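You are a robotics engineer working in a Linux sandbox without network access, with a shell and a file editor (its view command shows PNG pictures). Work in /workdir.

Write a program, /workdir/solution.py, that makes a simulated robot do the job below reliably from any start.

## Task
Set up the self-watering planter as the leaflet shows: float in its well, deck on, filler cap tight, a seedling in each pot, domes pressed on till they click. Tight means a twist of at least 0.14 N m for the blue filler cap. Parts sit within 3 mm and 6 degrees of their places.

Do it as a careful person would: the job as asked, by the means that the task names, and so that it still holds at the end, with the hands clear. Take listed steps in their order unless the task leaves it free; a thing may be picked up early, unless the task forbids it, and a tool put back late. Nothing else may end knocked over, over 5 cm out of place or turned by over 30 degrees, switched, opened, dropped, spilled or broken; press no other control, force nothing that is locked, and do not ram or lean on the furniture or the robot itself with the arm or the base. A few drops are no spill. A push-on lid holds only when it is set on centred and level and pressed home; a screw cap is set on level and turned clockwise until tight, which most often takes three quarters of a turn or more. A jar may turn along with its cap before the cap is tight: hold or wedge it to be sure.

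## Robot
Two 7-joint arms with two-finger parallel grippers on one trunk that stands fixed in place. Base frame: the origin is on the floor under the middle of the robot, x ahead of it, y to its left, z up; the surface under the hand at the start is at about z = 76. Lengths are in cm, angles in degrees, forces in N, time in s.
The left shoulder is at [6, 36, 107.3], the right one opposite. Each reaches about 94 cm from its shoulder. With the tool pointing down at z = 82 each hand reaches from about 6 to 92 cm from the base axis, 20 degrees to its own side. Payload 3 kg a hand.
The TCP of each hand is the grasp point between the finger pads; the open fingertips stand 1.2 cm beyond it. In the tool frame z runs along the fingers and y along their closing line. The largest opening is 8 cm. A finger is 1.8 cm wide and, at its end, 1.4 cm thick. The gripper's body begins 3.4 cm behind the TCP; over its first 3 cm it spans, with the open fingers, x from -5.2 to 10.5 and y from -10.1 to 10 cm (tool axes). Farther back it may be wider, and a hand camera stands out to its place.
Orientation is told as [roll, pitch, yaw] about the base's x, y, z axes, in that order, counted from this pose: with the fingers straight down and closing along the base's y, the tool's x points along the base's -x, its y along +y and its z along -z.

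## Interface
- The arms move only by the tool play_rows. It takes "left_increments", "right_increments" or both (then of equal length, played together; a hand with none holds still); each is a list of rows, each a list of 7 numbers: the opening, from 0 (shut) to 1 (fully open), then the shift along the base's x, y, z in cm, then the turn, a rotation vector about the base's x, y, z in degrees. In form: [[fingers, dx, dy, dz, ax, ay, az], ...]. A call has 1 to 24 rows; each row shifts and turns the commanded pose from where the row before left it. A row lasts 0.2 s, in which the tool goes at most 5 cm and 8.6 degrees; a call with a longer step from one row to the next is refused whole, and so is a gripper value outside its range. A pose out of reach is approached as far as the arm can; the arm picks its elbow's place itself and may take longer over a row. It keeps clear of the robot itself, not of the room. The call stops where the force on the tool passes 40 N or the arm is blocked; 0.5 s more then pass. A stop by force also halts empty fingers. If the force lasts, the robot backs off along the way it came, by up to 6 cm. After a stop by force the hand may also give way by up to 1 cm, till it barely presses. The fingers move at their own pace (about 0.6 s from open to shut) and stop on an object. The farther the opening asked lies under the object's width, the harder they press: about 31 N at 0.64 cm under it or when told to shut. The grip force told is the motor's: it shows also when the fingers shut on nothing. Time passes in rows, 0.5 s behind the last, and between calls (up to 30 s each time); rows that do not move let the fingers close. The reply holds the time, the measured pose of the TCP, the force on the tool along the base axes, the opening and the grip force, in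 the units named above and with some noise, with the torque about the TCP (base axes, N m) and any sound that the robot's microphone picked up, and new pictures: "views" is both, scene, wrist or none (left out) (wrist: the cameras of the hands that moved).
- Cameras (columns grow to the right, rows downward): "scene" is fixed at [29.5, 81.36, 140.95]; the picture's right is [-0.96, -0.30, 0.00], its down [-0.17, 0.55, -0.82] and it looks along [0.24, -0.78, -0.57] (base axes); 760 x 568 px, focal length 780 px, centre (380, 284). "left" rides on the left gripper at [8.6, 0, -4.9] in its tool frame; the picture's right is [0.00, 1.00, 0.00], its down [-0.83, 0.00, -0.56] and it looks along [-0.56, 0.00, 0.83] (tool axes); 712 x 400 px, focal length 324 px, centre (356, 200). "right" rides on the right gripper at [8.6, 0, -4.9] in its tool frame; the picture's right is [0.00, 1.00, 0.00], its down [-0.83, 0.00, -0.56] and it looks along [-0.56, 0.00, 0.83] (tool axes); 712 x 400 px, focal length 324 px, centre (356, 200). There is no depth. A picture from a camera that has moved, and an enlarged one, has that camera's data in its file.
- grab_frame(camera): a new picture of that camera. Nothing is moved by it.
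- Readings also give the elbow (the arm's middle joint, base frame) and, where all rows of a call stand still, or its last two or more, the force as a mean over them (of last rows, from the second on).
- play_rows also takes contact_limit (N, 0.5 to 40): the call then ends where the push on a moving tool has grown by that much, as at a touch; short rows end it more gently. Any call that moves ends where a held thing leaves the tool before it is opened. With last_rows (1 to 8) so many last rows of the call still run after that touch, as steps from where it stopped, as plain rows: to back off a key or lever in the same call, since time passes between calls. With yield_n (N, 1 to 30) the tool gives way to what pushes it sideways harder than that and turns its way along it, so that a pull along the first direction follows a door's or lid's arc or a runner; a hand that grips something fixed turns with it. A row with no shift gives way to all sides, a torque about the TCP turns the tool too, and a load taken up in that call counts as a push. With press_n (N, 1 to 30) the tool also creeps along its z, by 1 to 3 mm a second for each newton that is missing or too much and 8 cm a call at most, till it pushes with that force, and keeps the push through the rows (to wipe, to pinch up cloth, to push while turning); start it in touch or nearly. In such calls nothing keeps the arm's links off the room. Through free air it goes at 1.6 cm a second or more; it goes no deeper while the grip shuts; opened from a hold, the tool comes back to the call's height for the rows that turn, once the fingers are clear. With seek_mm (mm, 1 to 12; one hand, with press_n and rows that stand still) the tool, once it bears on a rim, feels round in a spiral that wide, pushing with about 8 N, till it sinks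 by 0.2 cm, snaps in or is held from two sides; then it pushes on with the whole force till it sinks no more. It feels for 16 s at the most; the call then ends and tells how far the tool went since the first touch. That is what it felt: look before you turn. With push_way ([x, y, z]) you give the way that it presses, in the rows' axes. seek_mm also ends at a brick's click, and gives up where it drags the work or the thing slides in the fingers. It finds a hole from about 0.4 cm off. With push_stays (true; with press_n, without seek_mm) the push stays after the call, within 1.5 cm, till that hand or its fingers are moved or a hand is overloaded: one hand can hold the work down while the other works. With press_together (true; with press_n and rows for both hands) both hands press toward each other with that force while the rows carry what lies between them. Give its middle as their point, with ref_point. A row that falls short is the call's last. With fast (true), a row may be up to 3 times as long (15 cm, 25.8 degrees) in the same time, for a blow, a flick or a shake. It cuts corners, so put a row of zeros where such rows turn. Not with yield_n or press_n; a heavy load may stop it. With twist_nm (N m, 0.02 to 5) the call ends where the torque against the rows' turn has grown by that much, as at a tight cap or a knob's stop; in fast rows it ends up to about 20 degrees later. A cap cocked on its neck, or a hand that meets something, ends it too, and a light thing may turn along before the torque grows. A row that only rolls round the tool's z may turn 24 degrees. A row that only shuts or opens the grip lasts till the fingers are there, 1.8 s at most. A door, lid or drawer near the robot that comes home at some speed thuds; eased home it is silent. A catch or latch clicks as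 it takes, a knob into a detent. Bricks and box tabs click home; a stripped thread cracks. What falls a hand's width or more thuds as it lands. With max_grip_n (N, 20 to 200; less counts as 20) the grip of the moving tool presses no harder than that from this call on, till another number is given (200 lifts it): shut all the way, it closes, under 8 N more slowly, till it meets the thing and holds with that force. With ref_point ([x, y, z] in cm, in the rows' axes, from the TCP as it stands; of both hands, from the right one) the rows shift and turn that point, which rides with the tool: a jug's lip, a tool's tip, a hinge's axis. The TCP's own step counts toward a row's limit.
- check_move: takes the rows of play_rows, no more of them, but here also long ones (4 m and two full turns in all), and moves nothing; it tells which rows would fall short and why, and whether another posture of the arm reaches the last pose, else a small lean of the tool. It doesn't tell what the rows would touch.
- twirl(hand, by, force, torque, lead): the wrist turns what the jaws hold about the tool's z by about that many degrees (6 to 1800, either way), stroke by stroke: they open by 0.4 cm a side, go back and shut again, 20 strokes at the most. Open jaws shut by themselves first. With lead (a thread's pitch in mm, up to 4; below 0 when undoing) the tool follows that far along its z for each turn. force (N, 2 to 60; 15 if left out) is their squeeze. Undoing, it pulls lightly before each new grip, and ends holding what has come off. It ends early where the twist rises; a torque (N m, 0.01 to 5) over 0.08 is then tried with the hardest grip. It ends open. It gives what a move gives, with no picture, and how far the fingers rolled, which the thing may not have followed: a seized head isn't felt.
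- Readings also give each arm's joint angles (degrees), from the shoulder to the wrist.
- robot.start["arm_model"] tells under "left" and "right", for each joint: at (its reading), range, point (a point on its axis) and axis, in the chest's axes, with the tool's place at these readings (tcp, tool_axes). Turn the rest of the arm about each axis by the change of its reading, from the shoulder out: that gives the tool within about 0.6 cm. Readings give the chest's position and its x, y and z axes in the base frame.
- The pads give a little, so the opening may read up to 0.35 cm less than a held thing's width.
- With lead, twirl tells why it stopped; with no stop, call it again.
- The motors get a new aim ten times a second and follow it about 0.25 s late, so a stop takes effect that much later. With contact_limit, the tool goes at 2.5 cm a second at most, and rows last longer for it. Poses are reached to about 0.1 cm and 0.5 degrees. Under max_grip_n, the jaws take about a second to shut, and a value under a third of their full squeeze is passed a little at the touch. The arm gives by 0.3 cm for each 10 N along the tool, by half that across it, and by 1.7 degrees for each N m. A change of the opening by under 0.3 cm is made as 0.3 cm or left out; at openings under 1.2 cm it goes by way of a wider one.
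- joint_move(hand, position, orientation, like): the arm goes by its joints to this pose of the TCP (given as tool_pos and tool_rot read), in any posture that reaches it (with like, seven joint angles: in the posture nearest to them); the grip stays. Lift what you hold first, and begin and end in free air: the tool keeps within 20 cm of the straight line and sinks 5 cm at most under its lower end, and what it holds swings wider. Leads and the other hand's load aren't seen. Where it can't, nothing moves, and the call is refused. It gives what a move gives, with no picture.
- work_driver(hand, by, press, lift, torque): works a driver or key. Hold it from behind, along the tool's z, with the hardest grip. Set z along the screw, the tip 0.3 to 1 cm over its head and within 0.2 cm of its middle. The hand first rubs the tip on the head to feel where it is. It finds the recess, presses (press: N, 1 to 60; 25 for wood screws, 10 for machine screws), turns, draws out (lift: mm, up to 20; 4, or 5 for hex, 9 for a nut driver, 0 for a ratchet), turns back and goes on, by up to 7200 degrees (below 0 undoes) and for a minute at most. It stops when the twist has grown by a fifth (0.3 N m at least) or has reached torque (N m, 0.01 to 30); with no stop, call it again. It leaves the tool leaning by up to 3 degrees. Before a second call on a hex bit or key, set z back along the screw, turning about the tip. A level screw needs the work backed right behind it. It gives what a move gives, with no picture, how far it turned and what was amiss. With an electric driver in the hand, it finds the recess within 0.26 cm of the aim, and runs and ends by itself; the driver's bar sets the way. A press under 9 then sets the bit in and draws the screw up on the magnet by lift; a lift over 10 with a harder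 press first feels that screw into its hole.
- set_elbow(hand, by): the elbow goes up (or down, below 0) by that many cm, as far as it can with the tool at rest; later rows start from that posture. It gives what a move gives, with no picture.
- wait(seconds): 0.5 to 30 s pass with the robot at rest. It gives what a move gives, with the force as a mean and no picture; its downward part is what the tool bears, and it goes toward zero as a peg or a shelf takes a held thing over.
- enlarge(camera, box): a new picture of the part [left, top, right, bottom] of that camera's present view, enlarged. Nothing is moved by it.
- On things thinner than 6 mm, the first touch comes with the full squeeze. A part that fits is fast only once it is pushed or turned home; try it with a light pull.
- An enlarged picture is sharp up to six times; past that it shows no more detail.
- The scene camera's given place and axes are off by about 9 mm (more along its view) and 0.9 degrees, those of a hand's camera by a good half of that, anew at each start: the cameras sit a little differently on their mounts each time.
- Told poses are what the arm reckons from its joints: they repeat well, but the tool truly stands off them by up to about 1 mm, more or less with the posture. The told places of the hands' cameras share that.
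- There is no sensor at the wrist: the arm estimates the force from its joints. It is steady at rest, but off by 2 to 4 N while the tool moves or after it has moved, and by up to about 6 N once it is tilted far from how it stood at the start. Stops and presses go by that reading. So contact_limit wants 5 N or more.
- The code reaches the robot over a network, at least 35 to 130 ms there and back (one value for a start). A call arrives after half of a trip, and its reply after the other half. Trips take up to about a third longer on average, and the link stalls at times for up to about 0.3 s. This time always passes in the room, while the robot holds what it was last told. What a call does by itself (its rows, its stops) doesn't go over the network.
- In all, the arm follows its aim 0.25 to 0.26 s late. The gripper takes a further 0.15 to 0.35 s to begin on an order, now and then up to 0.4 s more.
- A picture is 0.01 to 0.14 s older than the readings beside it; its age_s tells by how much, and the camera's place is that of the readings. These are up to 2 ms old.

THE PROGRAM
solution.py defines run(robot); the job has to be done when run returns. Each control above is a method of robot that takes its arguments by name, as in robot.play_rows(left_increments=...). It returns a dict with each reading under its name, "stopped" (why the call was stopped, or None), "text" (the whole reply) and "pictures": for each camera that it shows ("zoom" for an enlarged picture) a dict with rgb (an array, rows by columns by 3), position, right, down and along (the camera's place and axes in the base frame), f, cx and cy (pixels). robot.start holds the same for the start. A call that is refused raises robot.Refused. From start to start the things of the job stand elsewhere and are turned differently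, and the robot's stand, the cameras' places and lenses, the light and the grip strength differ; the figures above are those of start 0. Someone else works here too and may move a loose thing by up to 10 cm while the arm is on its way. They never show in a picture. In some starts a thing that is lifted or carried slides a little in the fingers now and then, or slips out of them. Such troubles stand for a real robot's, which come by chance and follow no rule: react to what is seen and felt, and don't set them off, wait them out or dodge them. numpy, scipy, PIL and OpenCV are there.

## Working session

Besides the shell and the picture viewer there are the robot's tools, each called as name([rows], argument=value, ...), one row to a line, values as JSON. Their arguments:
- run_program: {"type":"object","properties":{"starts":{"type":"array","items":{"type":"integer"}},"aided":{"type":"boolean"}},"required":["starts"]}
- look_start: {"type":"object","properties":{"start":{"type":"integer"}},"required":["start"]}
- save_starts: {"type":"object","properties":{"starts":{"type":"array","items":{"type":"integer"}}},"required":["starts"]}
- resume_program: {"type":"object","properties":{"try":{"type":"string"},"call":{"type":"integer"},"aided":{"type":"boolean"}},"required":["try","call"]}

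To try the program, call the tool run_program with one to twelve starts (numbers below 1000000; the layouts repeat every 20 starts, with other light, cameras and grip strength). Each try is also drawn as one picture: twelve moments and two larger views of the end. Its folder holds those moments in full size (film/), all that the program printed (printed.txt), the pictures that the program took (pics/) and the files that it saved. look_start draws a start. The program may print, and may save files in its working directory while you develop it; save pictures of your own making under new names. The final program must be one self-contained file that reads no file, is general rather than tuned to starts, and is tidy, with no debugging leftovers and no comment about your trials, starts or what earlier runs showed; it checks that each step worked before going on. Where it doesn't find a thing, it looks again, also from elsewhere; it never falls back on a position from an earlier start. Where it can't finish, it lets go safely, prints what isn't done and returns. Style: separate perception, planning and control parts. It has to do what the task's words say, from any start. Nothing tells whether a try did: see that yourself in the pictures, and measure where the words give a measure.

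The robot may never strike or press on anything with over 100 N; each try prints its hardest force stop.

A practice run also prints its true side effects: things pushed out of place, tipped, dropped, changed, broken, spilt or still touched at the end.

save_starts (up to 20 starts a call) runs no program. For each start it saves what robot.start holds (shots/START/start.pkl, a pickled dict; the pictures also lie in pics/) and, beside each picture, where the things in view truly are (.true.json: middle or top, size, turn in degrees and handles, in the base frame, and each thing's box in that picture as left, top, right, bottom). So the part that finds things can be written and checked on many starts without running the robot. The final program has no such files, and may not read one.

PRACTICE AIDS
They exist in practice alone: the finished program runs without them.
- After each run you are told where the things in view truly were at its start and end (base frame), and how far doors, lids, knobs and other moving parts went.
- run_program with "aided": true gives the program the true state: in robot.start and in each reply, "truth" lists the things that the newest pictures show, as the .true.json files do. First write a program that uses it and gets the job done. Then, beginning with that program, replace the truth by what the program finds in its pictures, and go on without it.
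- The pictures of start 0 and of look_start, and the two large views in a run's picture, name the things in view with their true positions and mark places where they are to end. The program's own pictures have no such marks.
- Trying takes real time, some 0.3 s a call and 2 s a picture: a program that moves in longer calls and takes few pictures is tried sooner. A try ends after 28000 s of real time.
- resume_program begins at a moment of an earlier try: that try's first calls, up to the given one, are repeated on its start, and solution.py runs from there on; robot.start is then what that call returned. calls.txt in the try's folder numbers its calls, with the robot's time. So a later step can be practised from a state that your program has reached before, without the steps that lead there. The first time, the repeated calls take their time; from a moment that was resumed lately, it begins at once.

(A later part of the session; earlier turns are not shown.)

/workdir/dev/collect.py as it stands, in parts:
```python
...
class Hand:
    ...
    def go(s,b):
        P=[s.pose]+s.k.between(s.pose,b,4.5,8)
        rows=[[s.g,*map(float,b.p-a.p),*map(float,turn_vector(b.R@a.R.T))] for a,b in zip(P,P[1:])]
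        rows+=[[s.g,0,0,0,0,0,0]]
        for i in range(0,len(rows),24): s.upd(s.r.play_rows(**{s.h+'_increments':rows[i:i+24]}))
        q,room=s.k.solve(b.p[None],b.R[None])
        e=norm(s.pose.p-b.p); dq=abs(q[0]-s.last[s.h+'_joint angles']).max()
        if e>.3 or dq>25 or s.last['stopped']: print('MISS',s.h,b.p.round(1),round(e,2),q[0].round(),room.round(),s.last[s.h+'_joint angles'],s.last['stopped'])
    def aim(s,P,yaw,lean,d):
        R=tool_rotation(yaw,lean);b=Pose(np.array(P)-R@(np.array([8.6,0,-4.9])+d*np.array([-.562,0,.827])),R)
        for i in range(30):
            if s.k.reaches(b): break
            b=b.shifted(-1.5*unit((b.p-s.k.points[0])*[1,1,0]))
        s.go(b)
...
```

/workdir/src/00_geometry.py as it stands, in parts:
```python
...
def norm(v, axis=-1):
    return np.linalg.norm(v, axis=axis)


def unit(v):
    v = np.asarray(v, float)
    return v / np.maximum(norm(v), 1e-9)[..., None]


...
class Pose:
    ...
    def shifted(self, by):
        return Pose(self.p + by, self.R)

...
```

run_program(starts=[0,1,2,3,4,5,6,7,8,9], aided=true)

```text
start 0: the program ran to its end; ended at 91 s after 88 calls; force stops 0; side effects: none; picture: runs/013_start0/film.png
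truly, at the start (base frame, cm): white planter trough middle [51.3, 5.0, 80.0], turned -90.0 degrees; cork float middle [71.0, -14.3, 78.8], turned -167.0 degrees; green planter deck middle [62.3, 5.0, 79.3], turned -90.0 degrees; small clay pot middle [48.1, 32.7, 79.1], turned -141.0 degrees; basil seedling plug middle [48.1, 22.5, 80.4], turned -80.0 degrees; small clay pot middle [55.4, 33.2, 79.1], turned -166.0 degrees; basil seedling plug middle [56.5, 24.0, 80.4], turned -90.0 degrees; small clay pot middle [63.7, 31.2, 79.1], turned -90.0 degrees; basil seedling plug middle [62.3, 25.2, 80.4], turned 123.0 degrees; clear dome middle [49.3, -21.2, 79.4], turned -90.0 degrees; clear dome middle [63.6, -13.0, 79.4], turned 180.0 degrees; clear dome middle [56.2, -14.0, 79.4], turned 150.0 degrees; blue filler cap middle [70.7, -23.1, 76.7], turned -70.0 degrees; coffee pot middle [57.0, -36.3, 80.5], turned 90.0 degrees; potting work board middle [56.5, 5.0, 77.1], turned -90.0 degrees; planter leaflet middle [76.4, 25.6, 89.3], turned -90.0 degrees
truly, at the end (base frame, cm): white planter trough middle [51.3, 5.0, 80.0], turned -90.0 degrees; cork float middle [71.0, -14.3, 78.8], turned -167.0 degrees; green planter deck middle [62.3, 5.0, 79.3], turned -90.0 degrees; small clay pot middle [48.1, 32.7, 79.1], turned -141.0 degrees; basil seedling plug middle [48.1, 22.5, 80.4], turned -80.0 degrees; small clay pot middle [55.4, 33.2, 79.1], turned -166.0 degrees; basil seedling plug middle [56.5, 24.0, 80.4], turned -90.0 degrees; small clay pot middle [63.7, 31.2, 79.1], turned -90.0 degrees; basil seedling plug middle [62.3, 25.2, 80.4], turned 123.0 degrees; clear dome middle [49.3, -21.2, 79.4], turned -90.0 degrees; clear dome middle [63.6, -13.0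, 79.4], turned 180.0 degrees; clear dome middle [56.2, -14.0, 79.4], turned 150.0 degrees; blue filler cap middle [70.7, -23.1, 76.7], turned -70.0 degrees; coffee pot middle [57.0, -36.3, 80.5], turned 90.0 degrees; music box lid middle [56.8, -73.0, 84.0], turned to -0.0 degrees (shut 0.0, open 100.0); candle snuffer middle [57.7, 66.3, 78.2], turned -92.0 degrees
truly, parts that move: lighter trigger slides from 0 (shut) to 3 (open) mm: -0 at the start, -0 to -0 on the way, -0 at the end; music box lid turns from 0 (shut) to 100 (open) degrees: -0 at the start, -0 to -0 on the way, -0 at the end; soda stand head slides from 0 (shut) to 150 (open) mm: 0 at the start, 0 to 0 on the way, 0 at the end; coffee mill crank turns from 0 (shut) to 360 (open) degrees: 0 at the start, 0 to 0 on the way, 0 at the end
MISS left [ 5.2 36.  92. ] 25.22 [   5. -199.   15.  187.  -10.  180.  -34.] [-100.] [-53.3, -98.4, 71.5, 173.8, 73.9, 102.6, -43.4] None
MISS left [45.4 21.8 95.9] 0.04 [  5.  -9.  13. 146.   8.  50.  27.] [28.] [-71.7, -78.4, 77.2, 138.7, 70.3, 97.3, -17.3] None
MISS left [41.2 24.4 93.3] 0.09 [ 10. -21.  10. 168.   7.  20.  -1.] [6.] [-51.6, -81.0, 79.1, 160.7, 85.9, 77.2, -48.9] None
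MISS left [52.7 32.5 94.6] 0.06 [ -1.   1.   4. 136.   3.  51.  16.] [38.] [-93.1, -72.3, 83.1, 130.0, 68.4, 90.9, -27.8] None
MISS left [48.5 35.1 92. ] 0.06 [  3.  -8.  -2. 159.   8.  18. -21.] [15.] [-79.5, -73.3, 83.5, 151.1, 87.5, 73.6, -67.9] None
MISS left [53.8 23.3 95.9] 0.09 [  4.   3.  10. 131.   4.  53.  26.] [43.] [-86.2, -71.9, 82.9, 125.2, 69.0, 92.7, -16.7] None
MISS left [49.6 25.9 93.3] 0.06 [  6.  -7.   8. 155.   4.  21.  -5.] [19.] [-70.2, -75.3, 83.0, 147.0, 85.6, 74.5, -54.2] None
MISS left [61.  30.5 94.6] 0.07 [  0.  14.   5. 119.   2.  55.  19.] [55.] [-104.4, -70.7, 88.7, 113.3, 68.7, 91.2, -21.7] None
MISS left [56.8 33.1 92. ] 0.07 [  1.   4.   2. 143.   6.  21. -17.] [26.] [-90.2, -71.1, 88.4, 136.4, 86.8, 71.6, -63.2] None
MISS left [59.6 24.5 95.9] 0.03 [  3.  12.   8. 120.   2.  56.  25.] [54.] [-97.4, -70.3, 87.0, 113.8, 68.4, 92.6, -15.8] None
MISS left [55.4 27.1 93.3] 0.06 [  4.   1.   6. 145.   2.  22.  -7.] [27.] [-81.6, -72.5, 86.2, 137.3, 85.5, 72.9, -55.7] None
MISS left [ 38.  48. 108.] 0.09 [-10. -39. -10. 153.  -7.  66. -15.] [21.] [-89.4, -69.9, 52.4, 148.4, 48.4, 90.4, -64.9] None

start 1: the program ran to its end; ended at 93 s after 88 calls; force stops 0; side effects: none; picture: runs/013_start1/film.png
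truly, at the start (base frame, cm): white planter trough middle [51.3, -10.0, 80.0], turned -90.0 degrees; cork float middle [72.0, -14.1, 78.8], turned 16.0 degrees; green planter deck middle [62.3, -10.0, 79.3], turned -90.0 degrees; small clay pot middle [47.6, 16.7, 79.1], turned -144.0 degrees; basil seedling plug middle [49.3, 9.0, 80.4], turned -90.0 degrees; small clay pot middle [56.0, 19.7, 79.1], turned -81.0 degrees; basil seedling plug middle [54.7, 9.3, 80.4], turned 149.0 degrees; small clay pot middle [63.7, 16.2, 79.1], turned -90.0 degrees; basil seedling plug middle [63.7, 9.0, 80.4], turned -90.0 degrees; clear dome middle [44.8, -29.5, 79.0], turned -100.0 degrees; clear dome middle [70.2, -33.4, 78.3], turned -105.0 degrees; clear dome middle [60.2, -35.4, 79.4], turned -23.0 degrees; blue filler cap middle [53.4, -36.4, 77.8], turned 23.0 degrees; soda stand head middle [83.0, -18.0, 114.5], slid to 0.0 (shut 0.0, open 15.0); soda bottle middle [82.0, -31.0, 85.7], turned 90.0 degrees; planter leaflet middle [76.4, 10.6, 89.3], turned -90.0 degrees
truly, at the end (base frame, cm): white planter trough middle [51.3, -10.0, 80.0], turned -90.0 degrees; cork float middle [72.0, -14.1, 78.8], turned 16.0 degrees; green planter deck middle [62.3, -10.0, 79.3], turned -90.0 degrees; small clay pot middle [47.6, 16.7, 79.1], turned -144.0 degrees; basil seedling plug middle [49.3, 9.0, 80.4], turned -90.0 degrees; small clay pot middle [56.0, 19.7, 79.1], turned -81.0 degrees; basil seedling plug middle [54.7, 9.3, 80.4], turned 149.0 degrees; small clay pot middle [63.7, 16.2, 79.1], turned -90.0 degrees; basil seedling plug middle [63.7, 9.0, 80.4], turned -90.0 degrees; clear dome middle [44.8, -29.5, 79.0], turned -100.0 degrees; clear dome middle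 [70.2, -33.4, 78.3], turned -105.0 degrees; clear dome middle [60.2, -35.4, 79.4], turned -23.0 degrees; blue filler cap middle [53.4, -36.4, 77.8], turned 23.0 degrees; lighter trigger middle [51.5, 55.6, 78.8], slid to -0.0 (shut 0.0, open 0.3); coffee pot middle [57.0, -51.3, 80.5], turned 90.0 degrees; candle lighter middle [51.3, 54.1, 77.2], turned -100.0 degrees
truly, parts that move: soda stand head slides from 0 (shut) to 150 (open) mm: 0 at the start, 0 to 0 on the way, 0 at the end; lighter trigger slides from 0 (shut) to 3 (open) mm: -0 at the start, -0 to -0 on the way, -0 at the end; coffee mill crank turns from 0 (shut) to 360 (open) degrees: 0 at the start, 0 to 0 on the way, 0 at the end
MISS right [  6.  -36.   91.9] 24.17 [   3. -202.  -18.  190.   12.  181.   48.] [-103.] [-45.0, -96.0, 72.1, 173.8, 70.1, 97.3, -44.1] None
MISS right [ 67.5 -34.1  93.8] 0.07 [  1.  24.   2. 104.  -3.  60. -11.] [65.] [-117.1, -71.9, 93.3, 99.2, 66.5, 89.1, -49.4] None
MISS right [ 63.3 -31.5  91.2] 0.06 [  4.  14.   0. 130. -10.  25.  28.] [30.] [-97.4, -76.9, 91.8, 123.4, 85.3, 70.7, -26.2] None
MISS right [ 57.5 -36.1  94.9] 0.05 [  0.   8.   0. 127.  -3.  53. -13.] [47.] [-102.3, -69.4, 87.1, 121.4, 64.0, 85.7, -57.3] None
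MISS right [ 53.3 -33.5  92.3] 0.04 [  0.  -2.   3. 150. -10.  21.  27.] [24.] [-83.4, -76.9, 86.5, 142.5, 86.1, 71.5, -32.0] None
MISS right [ 50.7 -37.1  93.3] 0.07 [ -0.  -1.  -1. 141.  -3.  48. -14.] [33.] [-93.4, -70.7, 84.6, 134.8, 65.0, 84.1, -61.6] None
MISS right [ 46.5 -34.5  90.7] 0.07 [ -3.  -9.   5. 162. -10.  16.  26.] [12.] [-73.3, -78.3, 86.3, 154.7, 88.2, 70.9, -34.4] None
MISS right [ 38. -48. 108.] 0.05 [ -9. -39. -11. 153.  -7.  66. -14.] [21.] [-88.7, -69.2, 52.2, 148.3, 47.7, 89.7, -64.0] None

start 2: the program ran to its end; ended at 91 s after 88 calls; force stops 0; side effects: none; picture: runs/013_start2/film.png
truly, at the start (base frame, cm): white planter trough middle [66.3, 0.0, 80.0], turned -90.0 degrees; cork float middle [72.1, -26.2, 79.9], turned 17.0 degrees; green planter deck middle [77.3, 0.0, 79.3], turned -90.0 degrees; small clay pot middle [58.3, 29.3, 78.0], turned -90.0 degrees; basil seedling plug middle [63.3, 21.3, 80.4], turned -100.0 degrees; small clay pot middle [69.0, 32.7, 78.0], turned -34.0 degrees; basil seedling plug middle [71.8, 17.7, 80.4], turned 101.0 degrees; small clay pot middle [78.7, 26.2, 79.1], turned -90.0 degrees; basil seedling plug middle [78.7, 19.0, 80.4], turned -90.0 degrees; clear dome middle [61.9, -24.2, 79.4], turned 2.0 degrees; clear dome middle [84.2, -19.2, 78.3], turned -140.0 degrees; clear dome middle [87.2, -7.7, 78.3], turned 97.0 degrees; blue filler cap middle [69.1, -17.0, 77.8], turned 162.0 degrees; coffee pot middle [72.0, -41.3, 80.5], turned 90.0 degrees; planter leaflet middle [91.4, 20.6, 89.3], turned -90.0 degrees; potting work board middle [71.5, 0.0, 77.1], turned -90.0 degrees
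truly, at the end (base frame, cm): white planter trough middle [66.3, 0.0, 80.0], turned -90.0 degrees; cork float middle [72.1, -26.2, 79.9], turned 17.0 degrees; green planter deck middle [77.3, 0.0, 79.3], turned -90.0 degrees; small clay pot middle [58.3, 29.3, 78.0], turned -90.0 degrees; basil seedling plug middle [63.3, 21.3, 80.4], turned -100.0 degrees; small clay pot middle [69.0, 32.7, 78.0], turned -34.0 degrees; basil seedling plug middle [71.8, 17.7, 80.4], turned 101.0 degrees; small clay pot middle [78.7, 26.2, 79.1], turned -90.0 degrees; basil seedling plug middle [78.7, 19.0, 80.4], turned -90.0 degrees; clear dome middle [61.9, -24.2, 79.4], turned 2.0 degrees; clear dome middle [84.2, -19.2, 78.3], turned -140.0 degrees; clear dome middle [87.2, -7.7, 78.3], turned 97.0 degrees; blue filler cap middle [69.1, -17.0, 77.8], turned 162.0 degrees; lighter trigger middle [66.5, 65.6, 78.8], slid to -0.0 (shut 0.0, open 0.3); coffee pot middle [72.0, -41.3, 80.5], turned 90.0 degrees
truly, parts that move: soda stand head slides from 0 (shut) to 150 (open) mm: 0 at the start, 0 to 0 on the way, 0 at the end; soda siphon stand gas button slides from 0 (shut) to 6 (open) mm: -0 at the start, -0 to -0 on the way, -0 at the end; coffee mill crank turns from 0 (shut) to 360 (open) degrees: 0 at the start, 0 to 0 on the way, 0 at the end; lighter trigger slides from 0 (shut) to 3 (open) mm: -0 at the start, -0 to -0 on the way, -0 at the end

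start 3: the program ran to its end; ended at 89 s after 88 calls; force stops 0; side effects: none; picture: runs/013_start3/film.png
truly, at the start (base frame, cm): white planter trough middle [56.1, -10.3, 80.0], turned -90.0 degrees; cork float middle [74.8, -14.1, 78.8], turned 162.0 degrees; green planter deck middle [67.1, -10.2, 79.3], turned -90.0 degrees; small clay pot middle [53.2, 18.3, 79.1], turned -19.0 degrees; basil seedling plug middle [54.0, 8.7, 80.4], turned -90.0 degrees; small clay pot middle [61.1, 16.0, 79.1], turned -90.0 degrees; basil seedling plug middle [61.2, 8.8, 80.4], turned -90.0 degrees; small clay pot middle [68.3, 16.0, 79.1], turned -90.0 degrees; basil seedling plug middle [68.4, 8.8, 80.4], turned -90.0 degrees; clear dome middle [56.1, -32.5, 79.4], turned -23.0 degrees; clear dome middle [64.6, -31.8, 79.4], turned -121.0 degrees; clear dome middle [73.9, -33.8, 78.9], turned -160.0 degrees; blue filler cap middle [73.8, -22.3, 76.7], turned 101.0 degrees; planter leaflet middle [81.4, 10.6, 89.3], turned -90.0 degrees; potting work board middle [61.3, -10.2, 77.1], turned -90.0 degrees; coffee pot middle [62.0, -51.3, 80.5], turned 90.0 degrees
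truly, at the end (base frame, cm): white planter trough middle [56.1, -10.3, 80.0], turned -90.0 degrees; cork float middle [74.8, -14.1, 78.8], turned 162.0 degrees; green planter deck middle [67.1, -10.2, 79.3], turned -90.0 degrees; small clay pot middle [53.2, 18.3, 79.1], turned -19.0 degrees; basil seedling plug middle [54.0, 8.7, 80.4], turned -90.0 degrees; small clay pot middle [61.1, 16.0, 79.1], turned -90.0 degrees; basil seedling plug middle [61.2, 8.8, 80.4], turned -90.0 degrees; small clay pot middle [68.3, 16.0, 79.1], turned -90.0 degrees; basil seedling plug middle [68.4, 8.8, 80.4], turned -90.0 degrees; clear dome middle [56.1, -32.5, 79.4], turned -23.0 degrees; clear dome middle [64.6, -31.8, 79.4], turned -121.0 degrees; clear dome middle [73.9, -33.8, 78.9], turned -160.0 degrees; blue filler cap middle [73.8, -22.3, 76.7], turned 101.0 degrees; candle lighter middle [56.3, 54.1, 77.2], turned -100.0 degrees; coffee pot middle [62.0, -51.3, 80.5], turned 90.0 degrees; candle snuffer middle [62.7, 51.3, 78.2], turned -92.0 degrees
truly, parts that move: soda stand head slides from 0 (shut) to 150 (open) mm: 0 at the start, 0 to 0 on the way, 0 at the end; coffee mill crank turns from 0 (shut) to 360 (open) degrees: 0 at the start, 0 to 0 on the way, 0 at the end

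start 4: the program ran to its end; ended at 97 s after 88 calls; force stops 0; side effects: none; picture: runs/013_start4/film.png
truly, at the start (base frame, cm): white planter trough middle [52.4, 0.7, 80.0], turned 90.0 degrees; cork float middle [62.6, -29.9, 79.9], turned -48.0 degrees; green planter deck middle [67.3, 0.0, 79.3], turned -90.0 degrees; small clay pot middle [51.7, 33.7, 78.0], turned -156.0 degrees; basil seedling plug middle [45.7, 23.5, 77.6], turned 68.0 degrees; small clay pot middle [58.7, 34.3, 78.0], turned -4.0 degrees; basil seedling plug middle [63.3, 16.6, 80.4], turned 178.0 degrees; small clay pot middle [68.7, 26.2, 79.1], turned -90.0 degrees; basil seedling plug middle [61.5, 24.9, 80.4], turned -11.0 degrees; clear dome middle [49.6, -27.3, 79.0], turned 34.0 degrees; clear dome middle [76.0, -30.5, 78.3], turned -135.0 degrees; clear dome middle [75.8, -12.6, 78.3], turned 56.0 degrees; blue filler cap middle [72.1, -20.1, 77.6], turned 126.0 degrees; soda stand head middle [88.0, -8.0, 114.5], slid to 0.0 (shut 0.0, open 15.0); soda siphon stand gas button middle [88.0, -8.0, 117.0], slid to -0.0 (shut 0.0, open 0.6); planter leaflet middle [81.4, 20.6, 89.3], turned -90.0 degrees
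truly, at the end (base frame, cm): white planter trough middle [52.4, 0.7, 80.0], turned 90.0 degrees; cork float middle [62.6, -29.9, 79.9], turned -48.0 degrees; green planter deck middle [67.3, 0.0, 79.3], turned -90.0 degrees; small clay pot middle [51.7, 33.7, 78.0], turned -156.0 degrees; basil seedling plug middle [45.7, 23.5, 77.6], turned 68.0 degrees; small clay pot middle [58.7, 34.3, 78.0], turned -4.0 degrees; basil seedling plug middle [63.3, 16.6, 80.4], turned 178.0 degrees; small clay pot middle [68.7, 26.2, 79.1], turned -90.0 degrees; basil seedling plug middle [61.5, 24.9, 80.4], turned -11.0 degrees; clear dome middle [49.6, -27.3, 79.0], turned 34.0 degrees; clear dome middle [76.0, -30.5, 78.3], turned -135.0 degrees; clear dome middle [75.8, -12.6, 78.3], turned 56.0 degrees; blue filler cap middle [72.1, -20.1, 77.6], turned 126.0 degrees; coffee pot middle [62.0, -41.3, 80.5], turned 90.0 degrees; candle snuffer middle [62.7, 61.3, 78.2], turned -92.0 degrees; candle lighter middle [56.3, 64.1, 77.2], turned -100.0 degrees
truly, parts that move: soda stand head slides from 0 (shut) to 150 (open) mm: 0 at the start, 0 to 0 on the way, 0 at the end; soda siphon stand gas button slides from 0 (shut) to 6 (open) mm: -0 at the start, -0 to -0 on the way, -0 at the end; lighter trigger slides from 0 (shut) to 3 (open) mm: -0 at the start, -0 to -0 on the way, -0 at the end; coffee mill crank turns from 0 (shut) to 360 (open) degrees: 0 at the start, 0 to 0 on the way, 0 at the end
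MISS left [ 7.4 35.5 90.5] 23.91 [  12. -212.    1.  192.   -1.  189.   -4.] [-90.] [-37.4, -88.9, 73.3, 173.8, 75.1, 92.6, -27.5] None
MISS left [56.  33.6 93.5] 0.05 [  1.   7.   1. 130.   3.  51.  15.] [44.] [-99.5, -71.0, 86.9, 124.1, 68.5, 89.2, -27.6] None
MISS left [51.8 36.2 90.9] 0.08 [  2.  -2.  -2. 153.  10.  18. -24.] [21.] [-86.4, -70.2, 87.3, 145.7, 88.2, 70.3, -69.3] None
MISS left [60.6 15.9 95.9] 0.16 [ 11.  17.   8. 113.   3.  58.  33.] [61.] [-94.6, -70.5, 88.8, 106.9, 70.3, 93.4, -6.0] None
MISS left [56.4 18.5 93.3] 0.12 [ 10.   6.   9. 139.  -4.  24.   7.] [29.] [-76.7, -73.4, 88.0, 131.8, 84.9, 71.8, -44.4] None
MISS left [66.  25.5 94.6] 0.06 [  6.  22.   3. 106.   2.  59.  23.] [64.] [-109.5, -70.6, 92.3, 100.4, 69.3, 92.4, -13.7] None
MISS left [61.8 28.1 92. ] 0.07 [  3.  11.   4. 133.   2.  24.  -9.] [29.] [-93.5, -70.5, 91.7, 126.1, 85.4, 70.4, -55.3] None
MISS left [58.8 24.2 95.9] 0.11 [  7.  10.   5. 121.   3.  55.  25.] [53.] [-95.7, -69.5, 87.0, 115.4, 67.8, 91.6, -15.8] None
MISS left [54.6 26.8 93.3] 0.07 [  6.  -0.   5. 146.   2.  22.  -6.] [27.] [-79.8, -70.9, 86.0, 138.6, 84.2, 71.5, -54.9] None
MISS left [ 38.  48. 108.] 0.14 [ -8. -39. -11. 153.  -8.  66. -14.] [21.] [-87.9, -68.8, 52.1, 148.8, 47.5, 89.0, -64.0] None

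start 5: the program ran to its end; ended at 93 s after 88 calls; force stops 0; side effects: none; picture: runs/013_start5/film.png
truly, at the start (base frame, cm): white planter trough middle [61.3, 10.0, 80.0], turned -90.0 degrees; cork float middle [80.6, -6.2, 78.8], turned 119.0 degrees; green planter deck middle [72.3, 10.0, 79.3], turned -90.0 degrees; small clay pot middle [52.7, 31.7, 78.0], turned -82.0 degrees; basil seedling plug middle [60.4, 26.6, 80.4], turned -96.0 degrees; small clay pot middle [66.5, 36.2, 79.1], turned -90.0 degrees; basil seedling plug middle [66.9, 30.6, 80.4], turned 11.0 degrees; small clay pot middle [73.7, 36.2, 79.1], turned -90.0 degrees; basil seedling plug middle [73.7, 29.0, 80.4], turned -90.0 degrees; clear dome middle [54.7, -20.6, 78.9], turned -110.0 degrees; clear dome middle [67.0, -12.1, 79.4], turned -10.0 degrees; clear dome middle [73.4, -6.8, 79.4], turned -85.0 degrees; blue filler cap middle [78.5, 2.0, 76.7], turned 92.0 degrees; soda stand head middle [93.0, 2.0, 114.5], slid to 0.0 (shut 0.0, open 15.0); soda siphon stand gas button middle [93.0, 2.0, 117.0], slid to -0.0 (shut 0.0, open 0.6); coffee pot middle [67.0, -31.3, 80.5], turned 90.0 degrees
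truly, at the end (base frame, cm): white planter trough middle [61.3, 10.0, 80.0], turned -90.0 degrees; cork float middle [80.6, -6.2, 78.8], turned 119.0 degrees; green planter deck middle [72.3, 10.0, 79.3], turned -90.0 degrees; small clay pot middle [52.7, 31.7, 78.0], turned -82.0 degrees; basil seedling plug middle [60.4, 26.6, 80.4], turned -96.0 degrees; small clay pot middle [66.5, 36.2, 79.1], turned -90.0 degrees; basil seedling plug middle [66.9, 30.6, 80.4], turned 11.0 degrees; small clay pot middle [73.7, 36.2, 79.1], turned -90.0 degrees; basil seedling plug middle [73.7, 29.0, 80.4], turned -90.0 degrees; clear dome middle [54.7, -20.6, 78.9], turned -110.0 degrees; clear dome middle [67.0, -12.1, 79.4], turned -10.0 degrees; clear dome middle [73.4, -6.8, 79.4], turned -85.0 degrees; blue filler cap middle [78.5, 2.0, 76.7], turned 92.0 degrees; music box lid middle [66.8, -68.0, 84.0], turned to -0.0 degrees (shut 0.0, open 100.0); coffee pot middle [67.0, -31.3, 80.5], turned 90.0 degrees
truly, parts that move: soda stand head slides from 0 (shut) to 150 (open) mm: 0 at the start, 0 to 0 on the way, 0 at the end; soda siphon stand gas button slides from 0 (shut) to 6 (open) mm: -0 at the start, -0 to -0 on the way, -0 at the end; coffee mill crank turns from 0 (shut) to 360 (open) degrees: 0 at the start, 0 to 0 on the way, 0 at the end; music box lid turns from 0 (shut) to 100 (open) degrees: -0 at the start, -0 to -0 on the way, -0 at the end

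start 6: the program ran to its end; ended at 95 s after 88 calls; force stops 0; side effects: none; picture: runs/013_start6/film.png
truly, at the start (base frame, cm): white planter trough middle [49.1, -5.2, 80.0], turned 93.0 degrees; cork float middle [68.9, -19.3, 78.8], turned 64.0 degrees; green planter deck middle [62.3, -5.0, 79.3], turned -90.0 degrees; small clay pot middle [49.3, 21.2, 79.1], turned -90.0 degrees; basil seedling plug middle [41.0, 13.5, 77.6], turned -91.0 degrees; small clay pot middle [56.5, 21.2, 79.1], turned -90.0 degrees; basil seedling plug middle [56.5, 14.0, 80.4], turned -90.0 degrees; small clay pot middle [63.7, 21.2, 79.1], turned -90.0 degrees; basil seedling plug middle [63.7, 14.0, 80.4], turned -90.0 degrees; clear dome middle [51.1, -28.7, 79.4], turned 20.0 degrees; clear dome middle [59.4, -24.9, 79.4], turned 92.0 degrees; clear dome middle [67.2, -33.8, 79.0], turned -176.0 degrees; blue filler cap middle [68.8, -26.4, 76.7], turned 106.0 degrees; planter leaflet middle [76.4, 15.6, 89.3], turned -90.0 degrees; potting work board middle [56.5, -5.0, 77.1], turned -90.0 degrees; soda stand head middle [83.0, -13.0, 114.5], slid to 0.0 (shut 0.0, open 15.0)
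truly, at the end (base frame, cm): white planter trough middle [49.1, -5.2, 80.0], turned 93.0 degrees; cork float middle [68.9, -19.3, 78.8], turned 64.0 degrees; green planter deck middle [62.3, -5.0, 79.3], turned -90.0 degrees; small clay pot middle [49.3, 21.2, 79.1], turned -90.0 degrees; basil seedling plug middle [41.0, 13.5, 77.6], turned -91.0 degrees; small clay pot middle [56.5, 21.2, 79.1], turned -90.0 degrees; basil seedling plug middle [56.5, 14.0, 80.4], turned -90.0 degrees; small clay pot middle [63.7, 21.2, 79.1], turned -90.0 degrees; basil seedling plug middle [63.7, 14.0, 80.4], turned -90.0 degrees; clear dome middle [51.1, -28.7, 79.4], turned 20.0 degrees; clear dome middle [59.4, -24.9, 79.4], turned 92.0 degrees; clear dome middle [67.2, -33.8, 79.0], turned -176.0 degrees; blue filler cap middle [68.8, -26.4, 76.7], turned 106.0 degrees; coffee pot middle [57.0, -46.3, 80.5], turned 90.0 degrees; lighter trigger middle [51.5, 60.6, 78.8], slid to -0.0 (shut 0.0, open 0.3); candle snuffer middle [57.7, 56.3, 78.2], turned -92.0 degrees
truly, parts that move: soda stand head slides from 0 (shut) to 150 (open) mm: 0 at the start, 0 to 0 on the way, 0 at the end; lighter trigger slides from 0 (shut) to 3 (open) mm: -0 at the start, -0 to -0 on the way, -0 at the end; coffee mill crank turns from 0 (shut) to 360 (open) degrees: 0 at the start, 0 to 0 on the way, 0 at the end
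MISS left [ 5.1 36.7 90.5] 26.45 [  21. -205.   -4.  187.    3.  187.   13.] [-106.] [-23.5, -98.7, 76.0, 173.7, 78.9, 101.8, -12.5] None
MISS left [53.8 20.5 94.6] 0.13 [ 16.   6.   1. 130.   5.  51.  28.] [44.] [-84.6, -71.0, 85.1, 124.2, 69.8, 91.0, -13.6] None
MISS left [49.6 23.1 92. ] 0.06 [ 17.  -4.  -1. 154.  -1.  18.   3.] [20.] [-67.8, -74.1, 85.7, 145.9, 86.7, 71.4, -50.5] None
MISS left [53.8 13.3 95.9] 0.03 [ 20.   8.   4. 125.   6.  54.  36.] [49.] [-81.0, -70.7, 85.3, 118.7, 70.3, 92.8, -4.6] None
MISS left [49.6 15.9 93.3] 0.03 [ 20.  -2.   5. 148.  -5.  22.  14.] [26.] [-62.6, -75.3, 85.2, 141.3, 84.7, 72.1, -40.4] None
MISS left [61.  20.5 94.6] 0.06 [ 15.  16.  -0. 115.   5.  56.  27.] [59.] [-97.3, -70.3, 90.0, 109.9, 70.0, 91.3, -10.7] None
MISS left [56.8 23.1 92. ] 0.06 [ 15.   6.  -0. 141.   0.  22.  -1.] [27.] [-80.8, -72.8, 89.2, 133.5, 86.2, 70.9, -51.0] None
MISS left [61.  13.3 95.9] 0.05 [ 19.  19.   3. 110.   4.  58.  34.] [63.] [-94.4, -69.8, 90.2, 104.3, 70.0, 92.8, -2.4] None
MISS left [56.8 15.9 93.3] 0.05 [ 18.   7.   3. 136.  -4.  25.  10.] [30.] [-75.9, -73.4, 88.8, 129.2, 84.1, 71.1, -41.2] None
MISS left [ 38.  48. 108.] 0.09 [  1. -40. -19. 152. -14.  67.  -9.] [22.] [-86.7, -66.2, 51.7, 148.4, 46.0, 87.7, -62.5] None

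start 7: the program ran to its end; ended at 94 s after 88 calls; force stops 0; side effects: none; picture: runs/013_start7/film.png
truly, at the start (base frame, cm): white planter trough middle [51.3, 10.0, 80.0], turned -90.0 degrees; cork float middle [53.8, -9.8, 79.9], turned 79.0 degrees; green planter deck middle [62.3, 10.0, 79.3], turned -90.0 degrees; small clay pot middle [46.7, 37.8, 79.1], turned 87.0 degrees; basil seedling plug middle [49.3, 29.0, 80.4], turned -90.0 degrees; small clay pot middle [56.5, 36.2, 79.1], turned -90.0 degrees; basil seedling plug middle [56.5, 29.0, 80.4], turned -90.0 degrees; small clay pot middle [63.7, 36.2, 79.1], turned -90.0 degrees; basil seedling plug middle [63.7, 29.0, 80.4], turned -90.0 degrees; clear dome middle [47.2, -21.8, 78.9], turned 78.0 degrees; clear dome middle [61.0, -14.5, 79.4], turned -62.0 degrees; clear dome middle [69.8, -17.4, 78.3], turned 169.0 degrees; blue filler cap middle [68.6, -7.1, 76.7], turned 160.0 degrees; coffee pot middle [57.0, -31.3, 80.5], turned 90.0 degrees; planter leaflet middle [76.4, 30.6, 89.3], turned -90.0 degrees; potting work board middle [56.5, 10.0, 77.1], turned -90.0 degrees
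truly, at the end (base frame, cm): white planter trough middle [51.3, 10.0, 80.0], turned -90.0 degrees; cork float middle [53.8, -9.8, 79.9], turned 79.0 degrees; green planter deck middle [62.3, 10.0, 79.3], turned -90.0 degrees; small clay pot middle [46.7, 37.8, 79.1], turned 87.0 degrees; basil seedling plug middle [49.3, 29.0, 80.4], turned -90.0 degrees; small clay pot middle [56.5, 36.2, 79.1], turned -90.0 degrees; basil seedling plug middle [56.5, 29.0, 80.4], turned -90.0 degrees; small clay pot middle [63.7, 36.2, 79.1], turned -90.0 degrees; basil seedling plug middle [63.7, 29.0, 80.4], turned -90.0 degrees; clear dome middle [47.2, -21.8, 78.9], turned 78.0 degrees; clear dome middle [61.0, -14.5, 79.4], turned -62.0 degrees; clear dome middle [69.8, -17.4, 78.3], turned 169.0 degrees; blue filler cap middle [68.6, -7.1, 76.7], turned 160.0 degrees; music box lid middle [56.8, -68.0, 84.0], turned to -0.0 degrees (shut 0.0, open 100.0); coffee pot middle [57.0, -31.3, 80.5], turned 90.0 degrees; music box middle [57.0, -68.0, 79.7], turned -90.0 degrees
truly, parts that move: music box lid turns from 0 (shut) to 100 (open) degrees: -0 at the start, -0 to -0 on the way, -0 at the end; coffee mill crank turns from 0 (shut) to 360 (open) degrees: 0 at the start, 0 to 0 on the way, 0 at the end
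MISS left [ 7.  36.1 92. ] 23.25 [   3. -204.   11.  191.   -8.  181.  -30.] [-105.] [-61.0, -98.8, 71.3, 173.6, 73.2, 103.5, -51.1] None
MISS left [46.6 28.3 95.9] 0.14 [  3. -10.   7. 146.   6.  51.  21.] [28.] [-79.8, -78.7, 77.1, 139.5, 69.5, 96.8, -25.6] None
MISS left [42.4 30.9 93.3] 0.05 [  9. -21.  -0. 169.   4.  21. -10.] [5.] [-62.4, -81.5, 78.6, 161.0, 86.8, 79.3, -60.4] None
MISS left [53.8 35.5 94.6] 0.1 [ -1.   2.   1. 134.   3.  51.  13.] [40.] [-98.4, -74.7, 83.1, 127.9, 69.4, 92.7, -31.5] None
MISS left [49.6 38.1 92. ] 0.1 [  6.  -7.  -9. 156.   8.  19. -25.] [18.] [-86.0, -74.8, 83.8, 149.1, 88.6, 76.3, -72.2] None
MISS left [53.8 28.3 95.9] 0.13 [  2.   2.   6. 133.   4.  53.  21.] [41.] [-90.9, -73.6, 82.1, 126.2, 68.8, 93.9, -22.8] None
MISS left [49.6 30.9 93.3] 0.1 [  7.  -9.  -0. 156.   5.  21. -12.] [18.] [-75.9, -76.3, 82.3, 148.7, 87.1, 76.5, -61.9] None
MISS left [61.  35.5 94.6] 0.09 [ -1.  13.   1. 119.   2.  55.  14.] [55.] [-109.1, -72.7, 87.7, 113.7, 69.7, 92.4, -27.4] None
MISS left [56.8 38.1 92. ] 0.07 [  3.   4.  -5. 143.  10.  22. -26.] [27.] [-96.5, -72.9, 87.9, 136.1, 88.0, 74.6, -69.0] None
MISS left [61.  28.3 95.9] 0.11 [  3.  13.   5. 118.   2.  57.  21.] [56.] [-102.6, -72.6, 86.3, 112.0, 69.6, 94.3, -19.9] None
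MISS left [56.8 30.9 93.3] 0.09 [  5.   2.   1. 143.   5.  23. -13.] [28.] [-88.1, -74.0, 86.2, 135.6, 86.6, 75.4, -60.1] None
MISS left [ 38.  48. 108.] 0.04 [ -7. -39. -12. 153.  -8.  66. -13.] [21.] [-91.7, -72.5, 53.2, 147.9, 50.1, 92.9, -66.5] None
MISS right [ 36.3   0.  101.9] 0.05 [ 27. -15.  25. 145.  -9.  40.  59.] [29.] [58.3, -13.4, -5.7, 144.2, -20.3, 41.4, 67.0] None
MISS right [ 54.5   3.  103.5] 0.12 [ 27.  16.  11. 104.   8.  63.  78.] [41.] [51.9, 16.3, -17.3, 102.9, 16.2, 64.3, 73.0] None
MISS right [ 44.5 -22.5  94.4] 0.14 [ 18.  -8.   1. 147.   1.  49.   3.] [27.] [44.6, -9.1, -26.1, 147.4, -4.1, 48.9, 6.8] None
MISS right [ 54.1 -12.6  92.3] 0.07 [ 20.   8.   6. 136. -18.  29.  57.] [34.] [46.8, 8.0, -19.8, 136.2, -11.7, 27.9, 52.3] None

start 8: the program ran to its end; ended at 89 s after 88 calls; force stops 0; side effects: none; picture: runs/013_start8/film.png
truly, at the start (base frame, cm): white planter trough middle [61.3, 10.0, 80.0], turned -90.0 degrees; cork float middle [81.1, -8.5, 78.8], turned 33.0 degrees; green planter deck middle [72.3, 10.0, 79.3], turned -90.0 degrees; small clay pot middle [54.8, 40.7, 78.0], turned 60.0 degrees; basil seedling plug middle [58.6, 26.7, 80.4], turned 96.0 degrees; small clay pot middle [63.0, 37.8, 79.1], turned 115.0 degrees; basil seedling plug middle [66.5, 29.0, 80.4], turned -90.0 degrees; small clay pot middle [73.7, 36.2, 79.1], turned -90.0 degrees; basil seedling plug middle [73.7, 29.0, 80.4], turned -90.0 degrees; clear dome middle [59.3, -16.2, 79.4], turned -90.0 degrees; clear dome middle [66.5, -16.2, 79.4], turned -90.0 degrees; clear dome middle [81.4, -14.9, 78.3], turned -58.0 degrees; blue filler cap middle [68.9, -6.5, 77.8], turned 54.0 degrees; coffee pot middle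 [67.0, -31.3, 80.5], turned 90.0 degrees; potting work board middle [66.5, 10.0, 77.1], turned -90.0 degrees; soda bottle middle [92.0, -11.0, 85.7], turned 90.0 degrees
truly, at the end (base frame, cm): white planter trough middle [61.3, 10.0, 80.0], turned -90.0 degrees; cork float middle [81.1, -8.5, 78.8], turned 33.0 degrees; green planter deck middle [72.3, 10.0, 79.3], turned -90.0 degrees; small clay pot middle [54.8, 40.7, 78.0], turned 60.0 degrees; basil seedling plug middle [58.6, 26.7, 80.4], turned 96.0 degrees; small clay pot middle [63.0, 37.8, 79.1], turned 115.0 degrees; basil seedling plug middle [66.5, 29.0, 80.4], turned -90.0 degrees; small clay pot middle [73.7, 36.2, 79.1], turned -90.0 degrees; basil seedling plug middle [73.7, 29.0, 80.4], turned -90.0 degrees; clear dome middle [59.3, -16.2, 79.4], turned -90.0 degrees; clear dome middle [66.5, -16.2, 79.4], turned -90.0 degrees; clear dome middle [81.4, -14.9, 78.3], turned -58.0 degrees; blue filler cap middle [68.9, -6.5, 77.8], turned 54.0 degrees; music box lid middle [66.8, -68.0, 84.0], turned to -0.0 degrees (shut 0.0, open 100.0); coffee pot middle [67.0, -31.3, 80.5], turned 90.0 degrees
truly, parts that move: soda stand head slides from 0 (shut) to 150 (open) mm: 0 at the start, 0 to 0 on the way, 0 at the end; coffee mill crank turns from 0 (shut) to 360 (open) degrees: 0 at the start, 0 to 0 on the way, 0 at the end; music box lid turns from 0 (shut) to 100 (open) degrees: -0 at the start, -0 to -0 on the way, -0 at the end

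start 9: the program ran to its end; ended at 95 s after 88 calls; force stops 0; side effects: none; picture: runs/013_start9/film.png
truly, at the start (base frame, cm): white planter trough middle [49.9, -4.4, 79.9], turned -140.0 degrees; cork float middle [77.9, -13.4, 78.8], turned 48.0 degrees; green planter deck middle [67.3, 0.0, 79.3], turned -90.0 degrees; small clay pot middle [54.3, 26.2, 79.1], turned -90.0 degrees; basil seedling plug middle [55.4, 20.0, 80.4], turned -40.0 degrees; small clay pot middle [61.2, 29.2, 79.1], turned 31.0 degrees; basil seedling plug middle [63.0, 20.2, 80.4], turned -6.0 degrees; small clay pot middle [68.7, 26.2, 79.1], turned -90.0 degrees; basil seedling plug middle [68.7, 19.0, 80.4], turned -90.0 degrees; clear dome middle [52.6, -26.5, 79.4], turned -15.0 degrees; clear dome middle [76.8, -23.1, 78.3], turned -27.0 degrees; clear dome middle [66.5, -24.2, 79.4], turned -95.0 degrees; blue filler cap middle [57.0, -18.8, 77.8], turned -90.0 degrees; planter leaflet middle [81.4, 20.6, 89.3], turned -90.0 degrees; soda stand head middle [88.0, -8.0, 114.5], slid to 0.0 (shut 0.0, open 15.0); potting work board middle [61.5, 0.0, 77.1], turned -90.0 degrees
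truly, at the end (base frame, cm): white planter trough middle [49.9, -4.4, 79.9], turned -140.0 degrees; cork float middle [77.9, -13.4, 78.8], turned 48.0 degrees; green planter deck middle [67.3, 0.0, 79.3], turned -90.0 degrees; small clay pot middle [54.3, 26.2, 79.1], turned -90.0 degrees; basil seedling plug middle [55.4, 20.0, 80.4], turned -40.0 degrees; small clay pot middle [61.2, 29.2, 79.1], turned 31.0 degrees; basil seedling plug middle [63.0, 20.2, 80.4], turned -6.0 degrees; small clay pot middle [68.7, 26.2, 79.1], turned -90.0 degrees; basil seedling plug middle [68.7, 19.0, 80.4], turned -90.0 degrees; clear dome middle [52.6, -26.5, 79.4], turned -15.0 degrees; clear dome middle [76.8, -23.1, 78.3], turned -27.0 degrees; clear dome middle [66.5, -24.2, 79.4], turned -95.0 degrees; blue filler cap middle [57.0, -18.8, 77.8], turned -90.0 degrees; coffee pot middle [62.0, -41.3, 80.5], turned 90.0 degrees; candle snuffer middle [62.7, 61.3, 78.2], turned -92.0 degrees; candle lighter middle [56.3, 64.1, 77.2], turned -100.0 degrees
truly, parts that move: soda stand head slides from 0 (shut) to 150 (open) mm: 0 at the start, 0 to 0.5 on the way, 0.5 at the end; coffee mill crank turns from 0 (shut) to 360 (open) degrees: 0 at the start, 0 to 0 on the way, 0 at the end
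```

```bash
cd /workdir && python - <<'E'
s=open('dev/collect.py').read()
s=s.replace("b=b.shifted(-1.5*unit((b.p-s.k.points[0])*[1,1,0]))","o=(b.p-s.k.points[0])*[1,1,0];b=b.shifted(1.5*unit(o)*np.sign(55-norm(o)))")
s=s.replace("if e>.3 or dq>25 or s.last['stopped']: print","if e>.3 or s.last['stopped']: print")
open('dev/collect.py','w').write(s)
E
cat src/00_geometry.py src/40_kinematics.py dev/collect.py > solution.py
python - <<'E'
import pickle,numpy as np,cv2
ims=[]
for s in range(10):
    L=pickle.load(open(f'/workdir/runs/013_start{s}/log.pkl','rb'))
    f=[l for l in L if l['tag']=='first']
    ims+= [cv2.resize(l['pic']['rgb'],(480,270),interpolation=cv2.INTER_AREA) for l in f]
cv2.imwrite('/workdir/v/a.png',np.vstack([np.hstack(ims[i:i+4]) for i in range(0,20,4)])[...,::-1])
E
```

```text
(no output)
```

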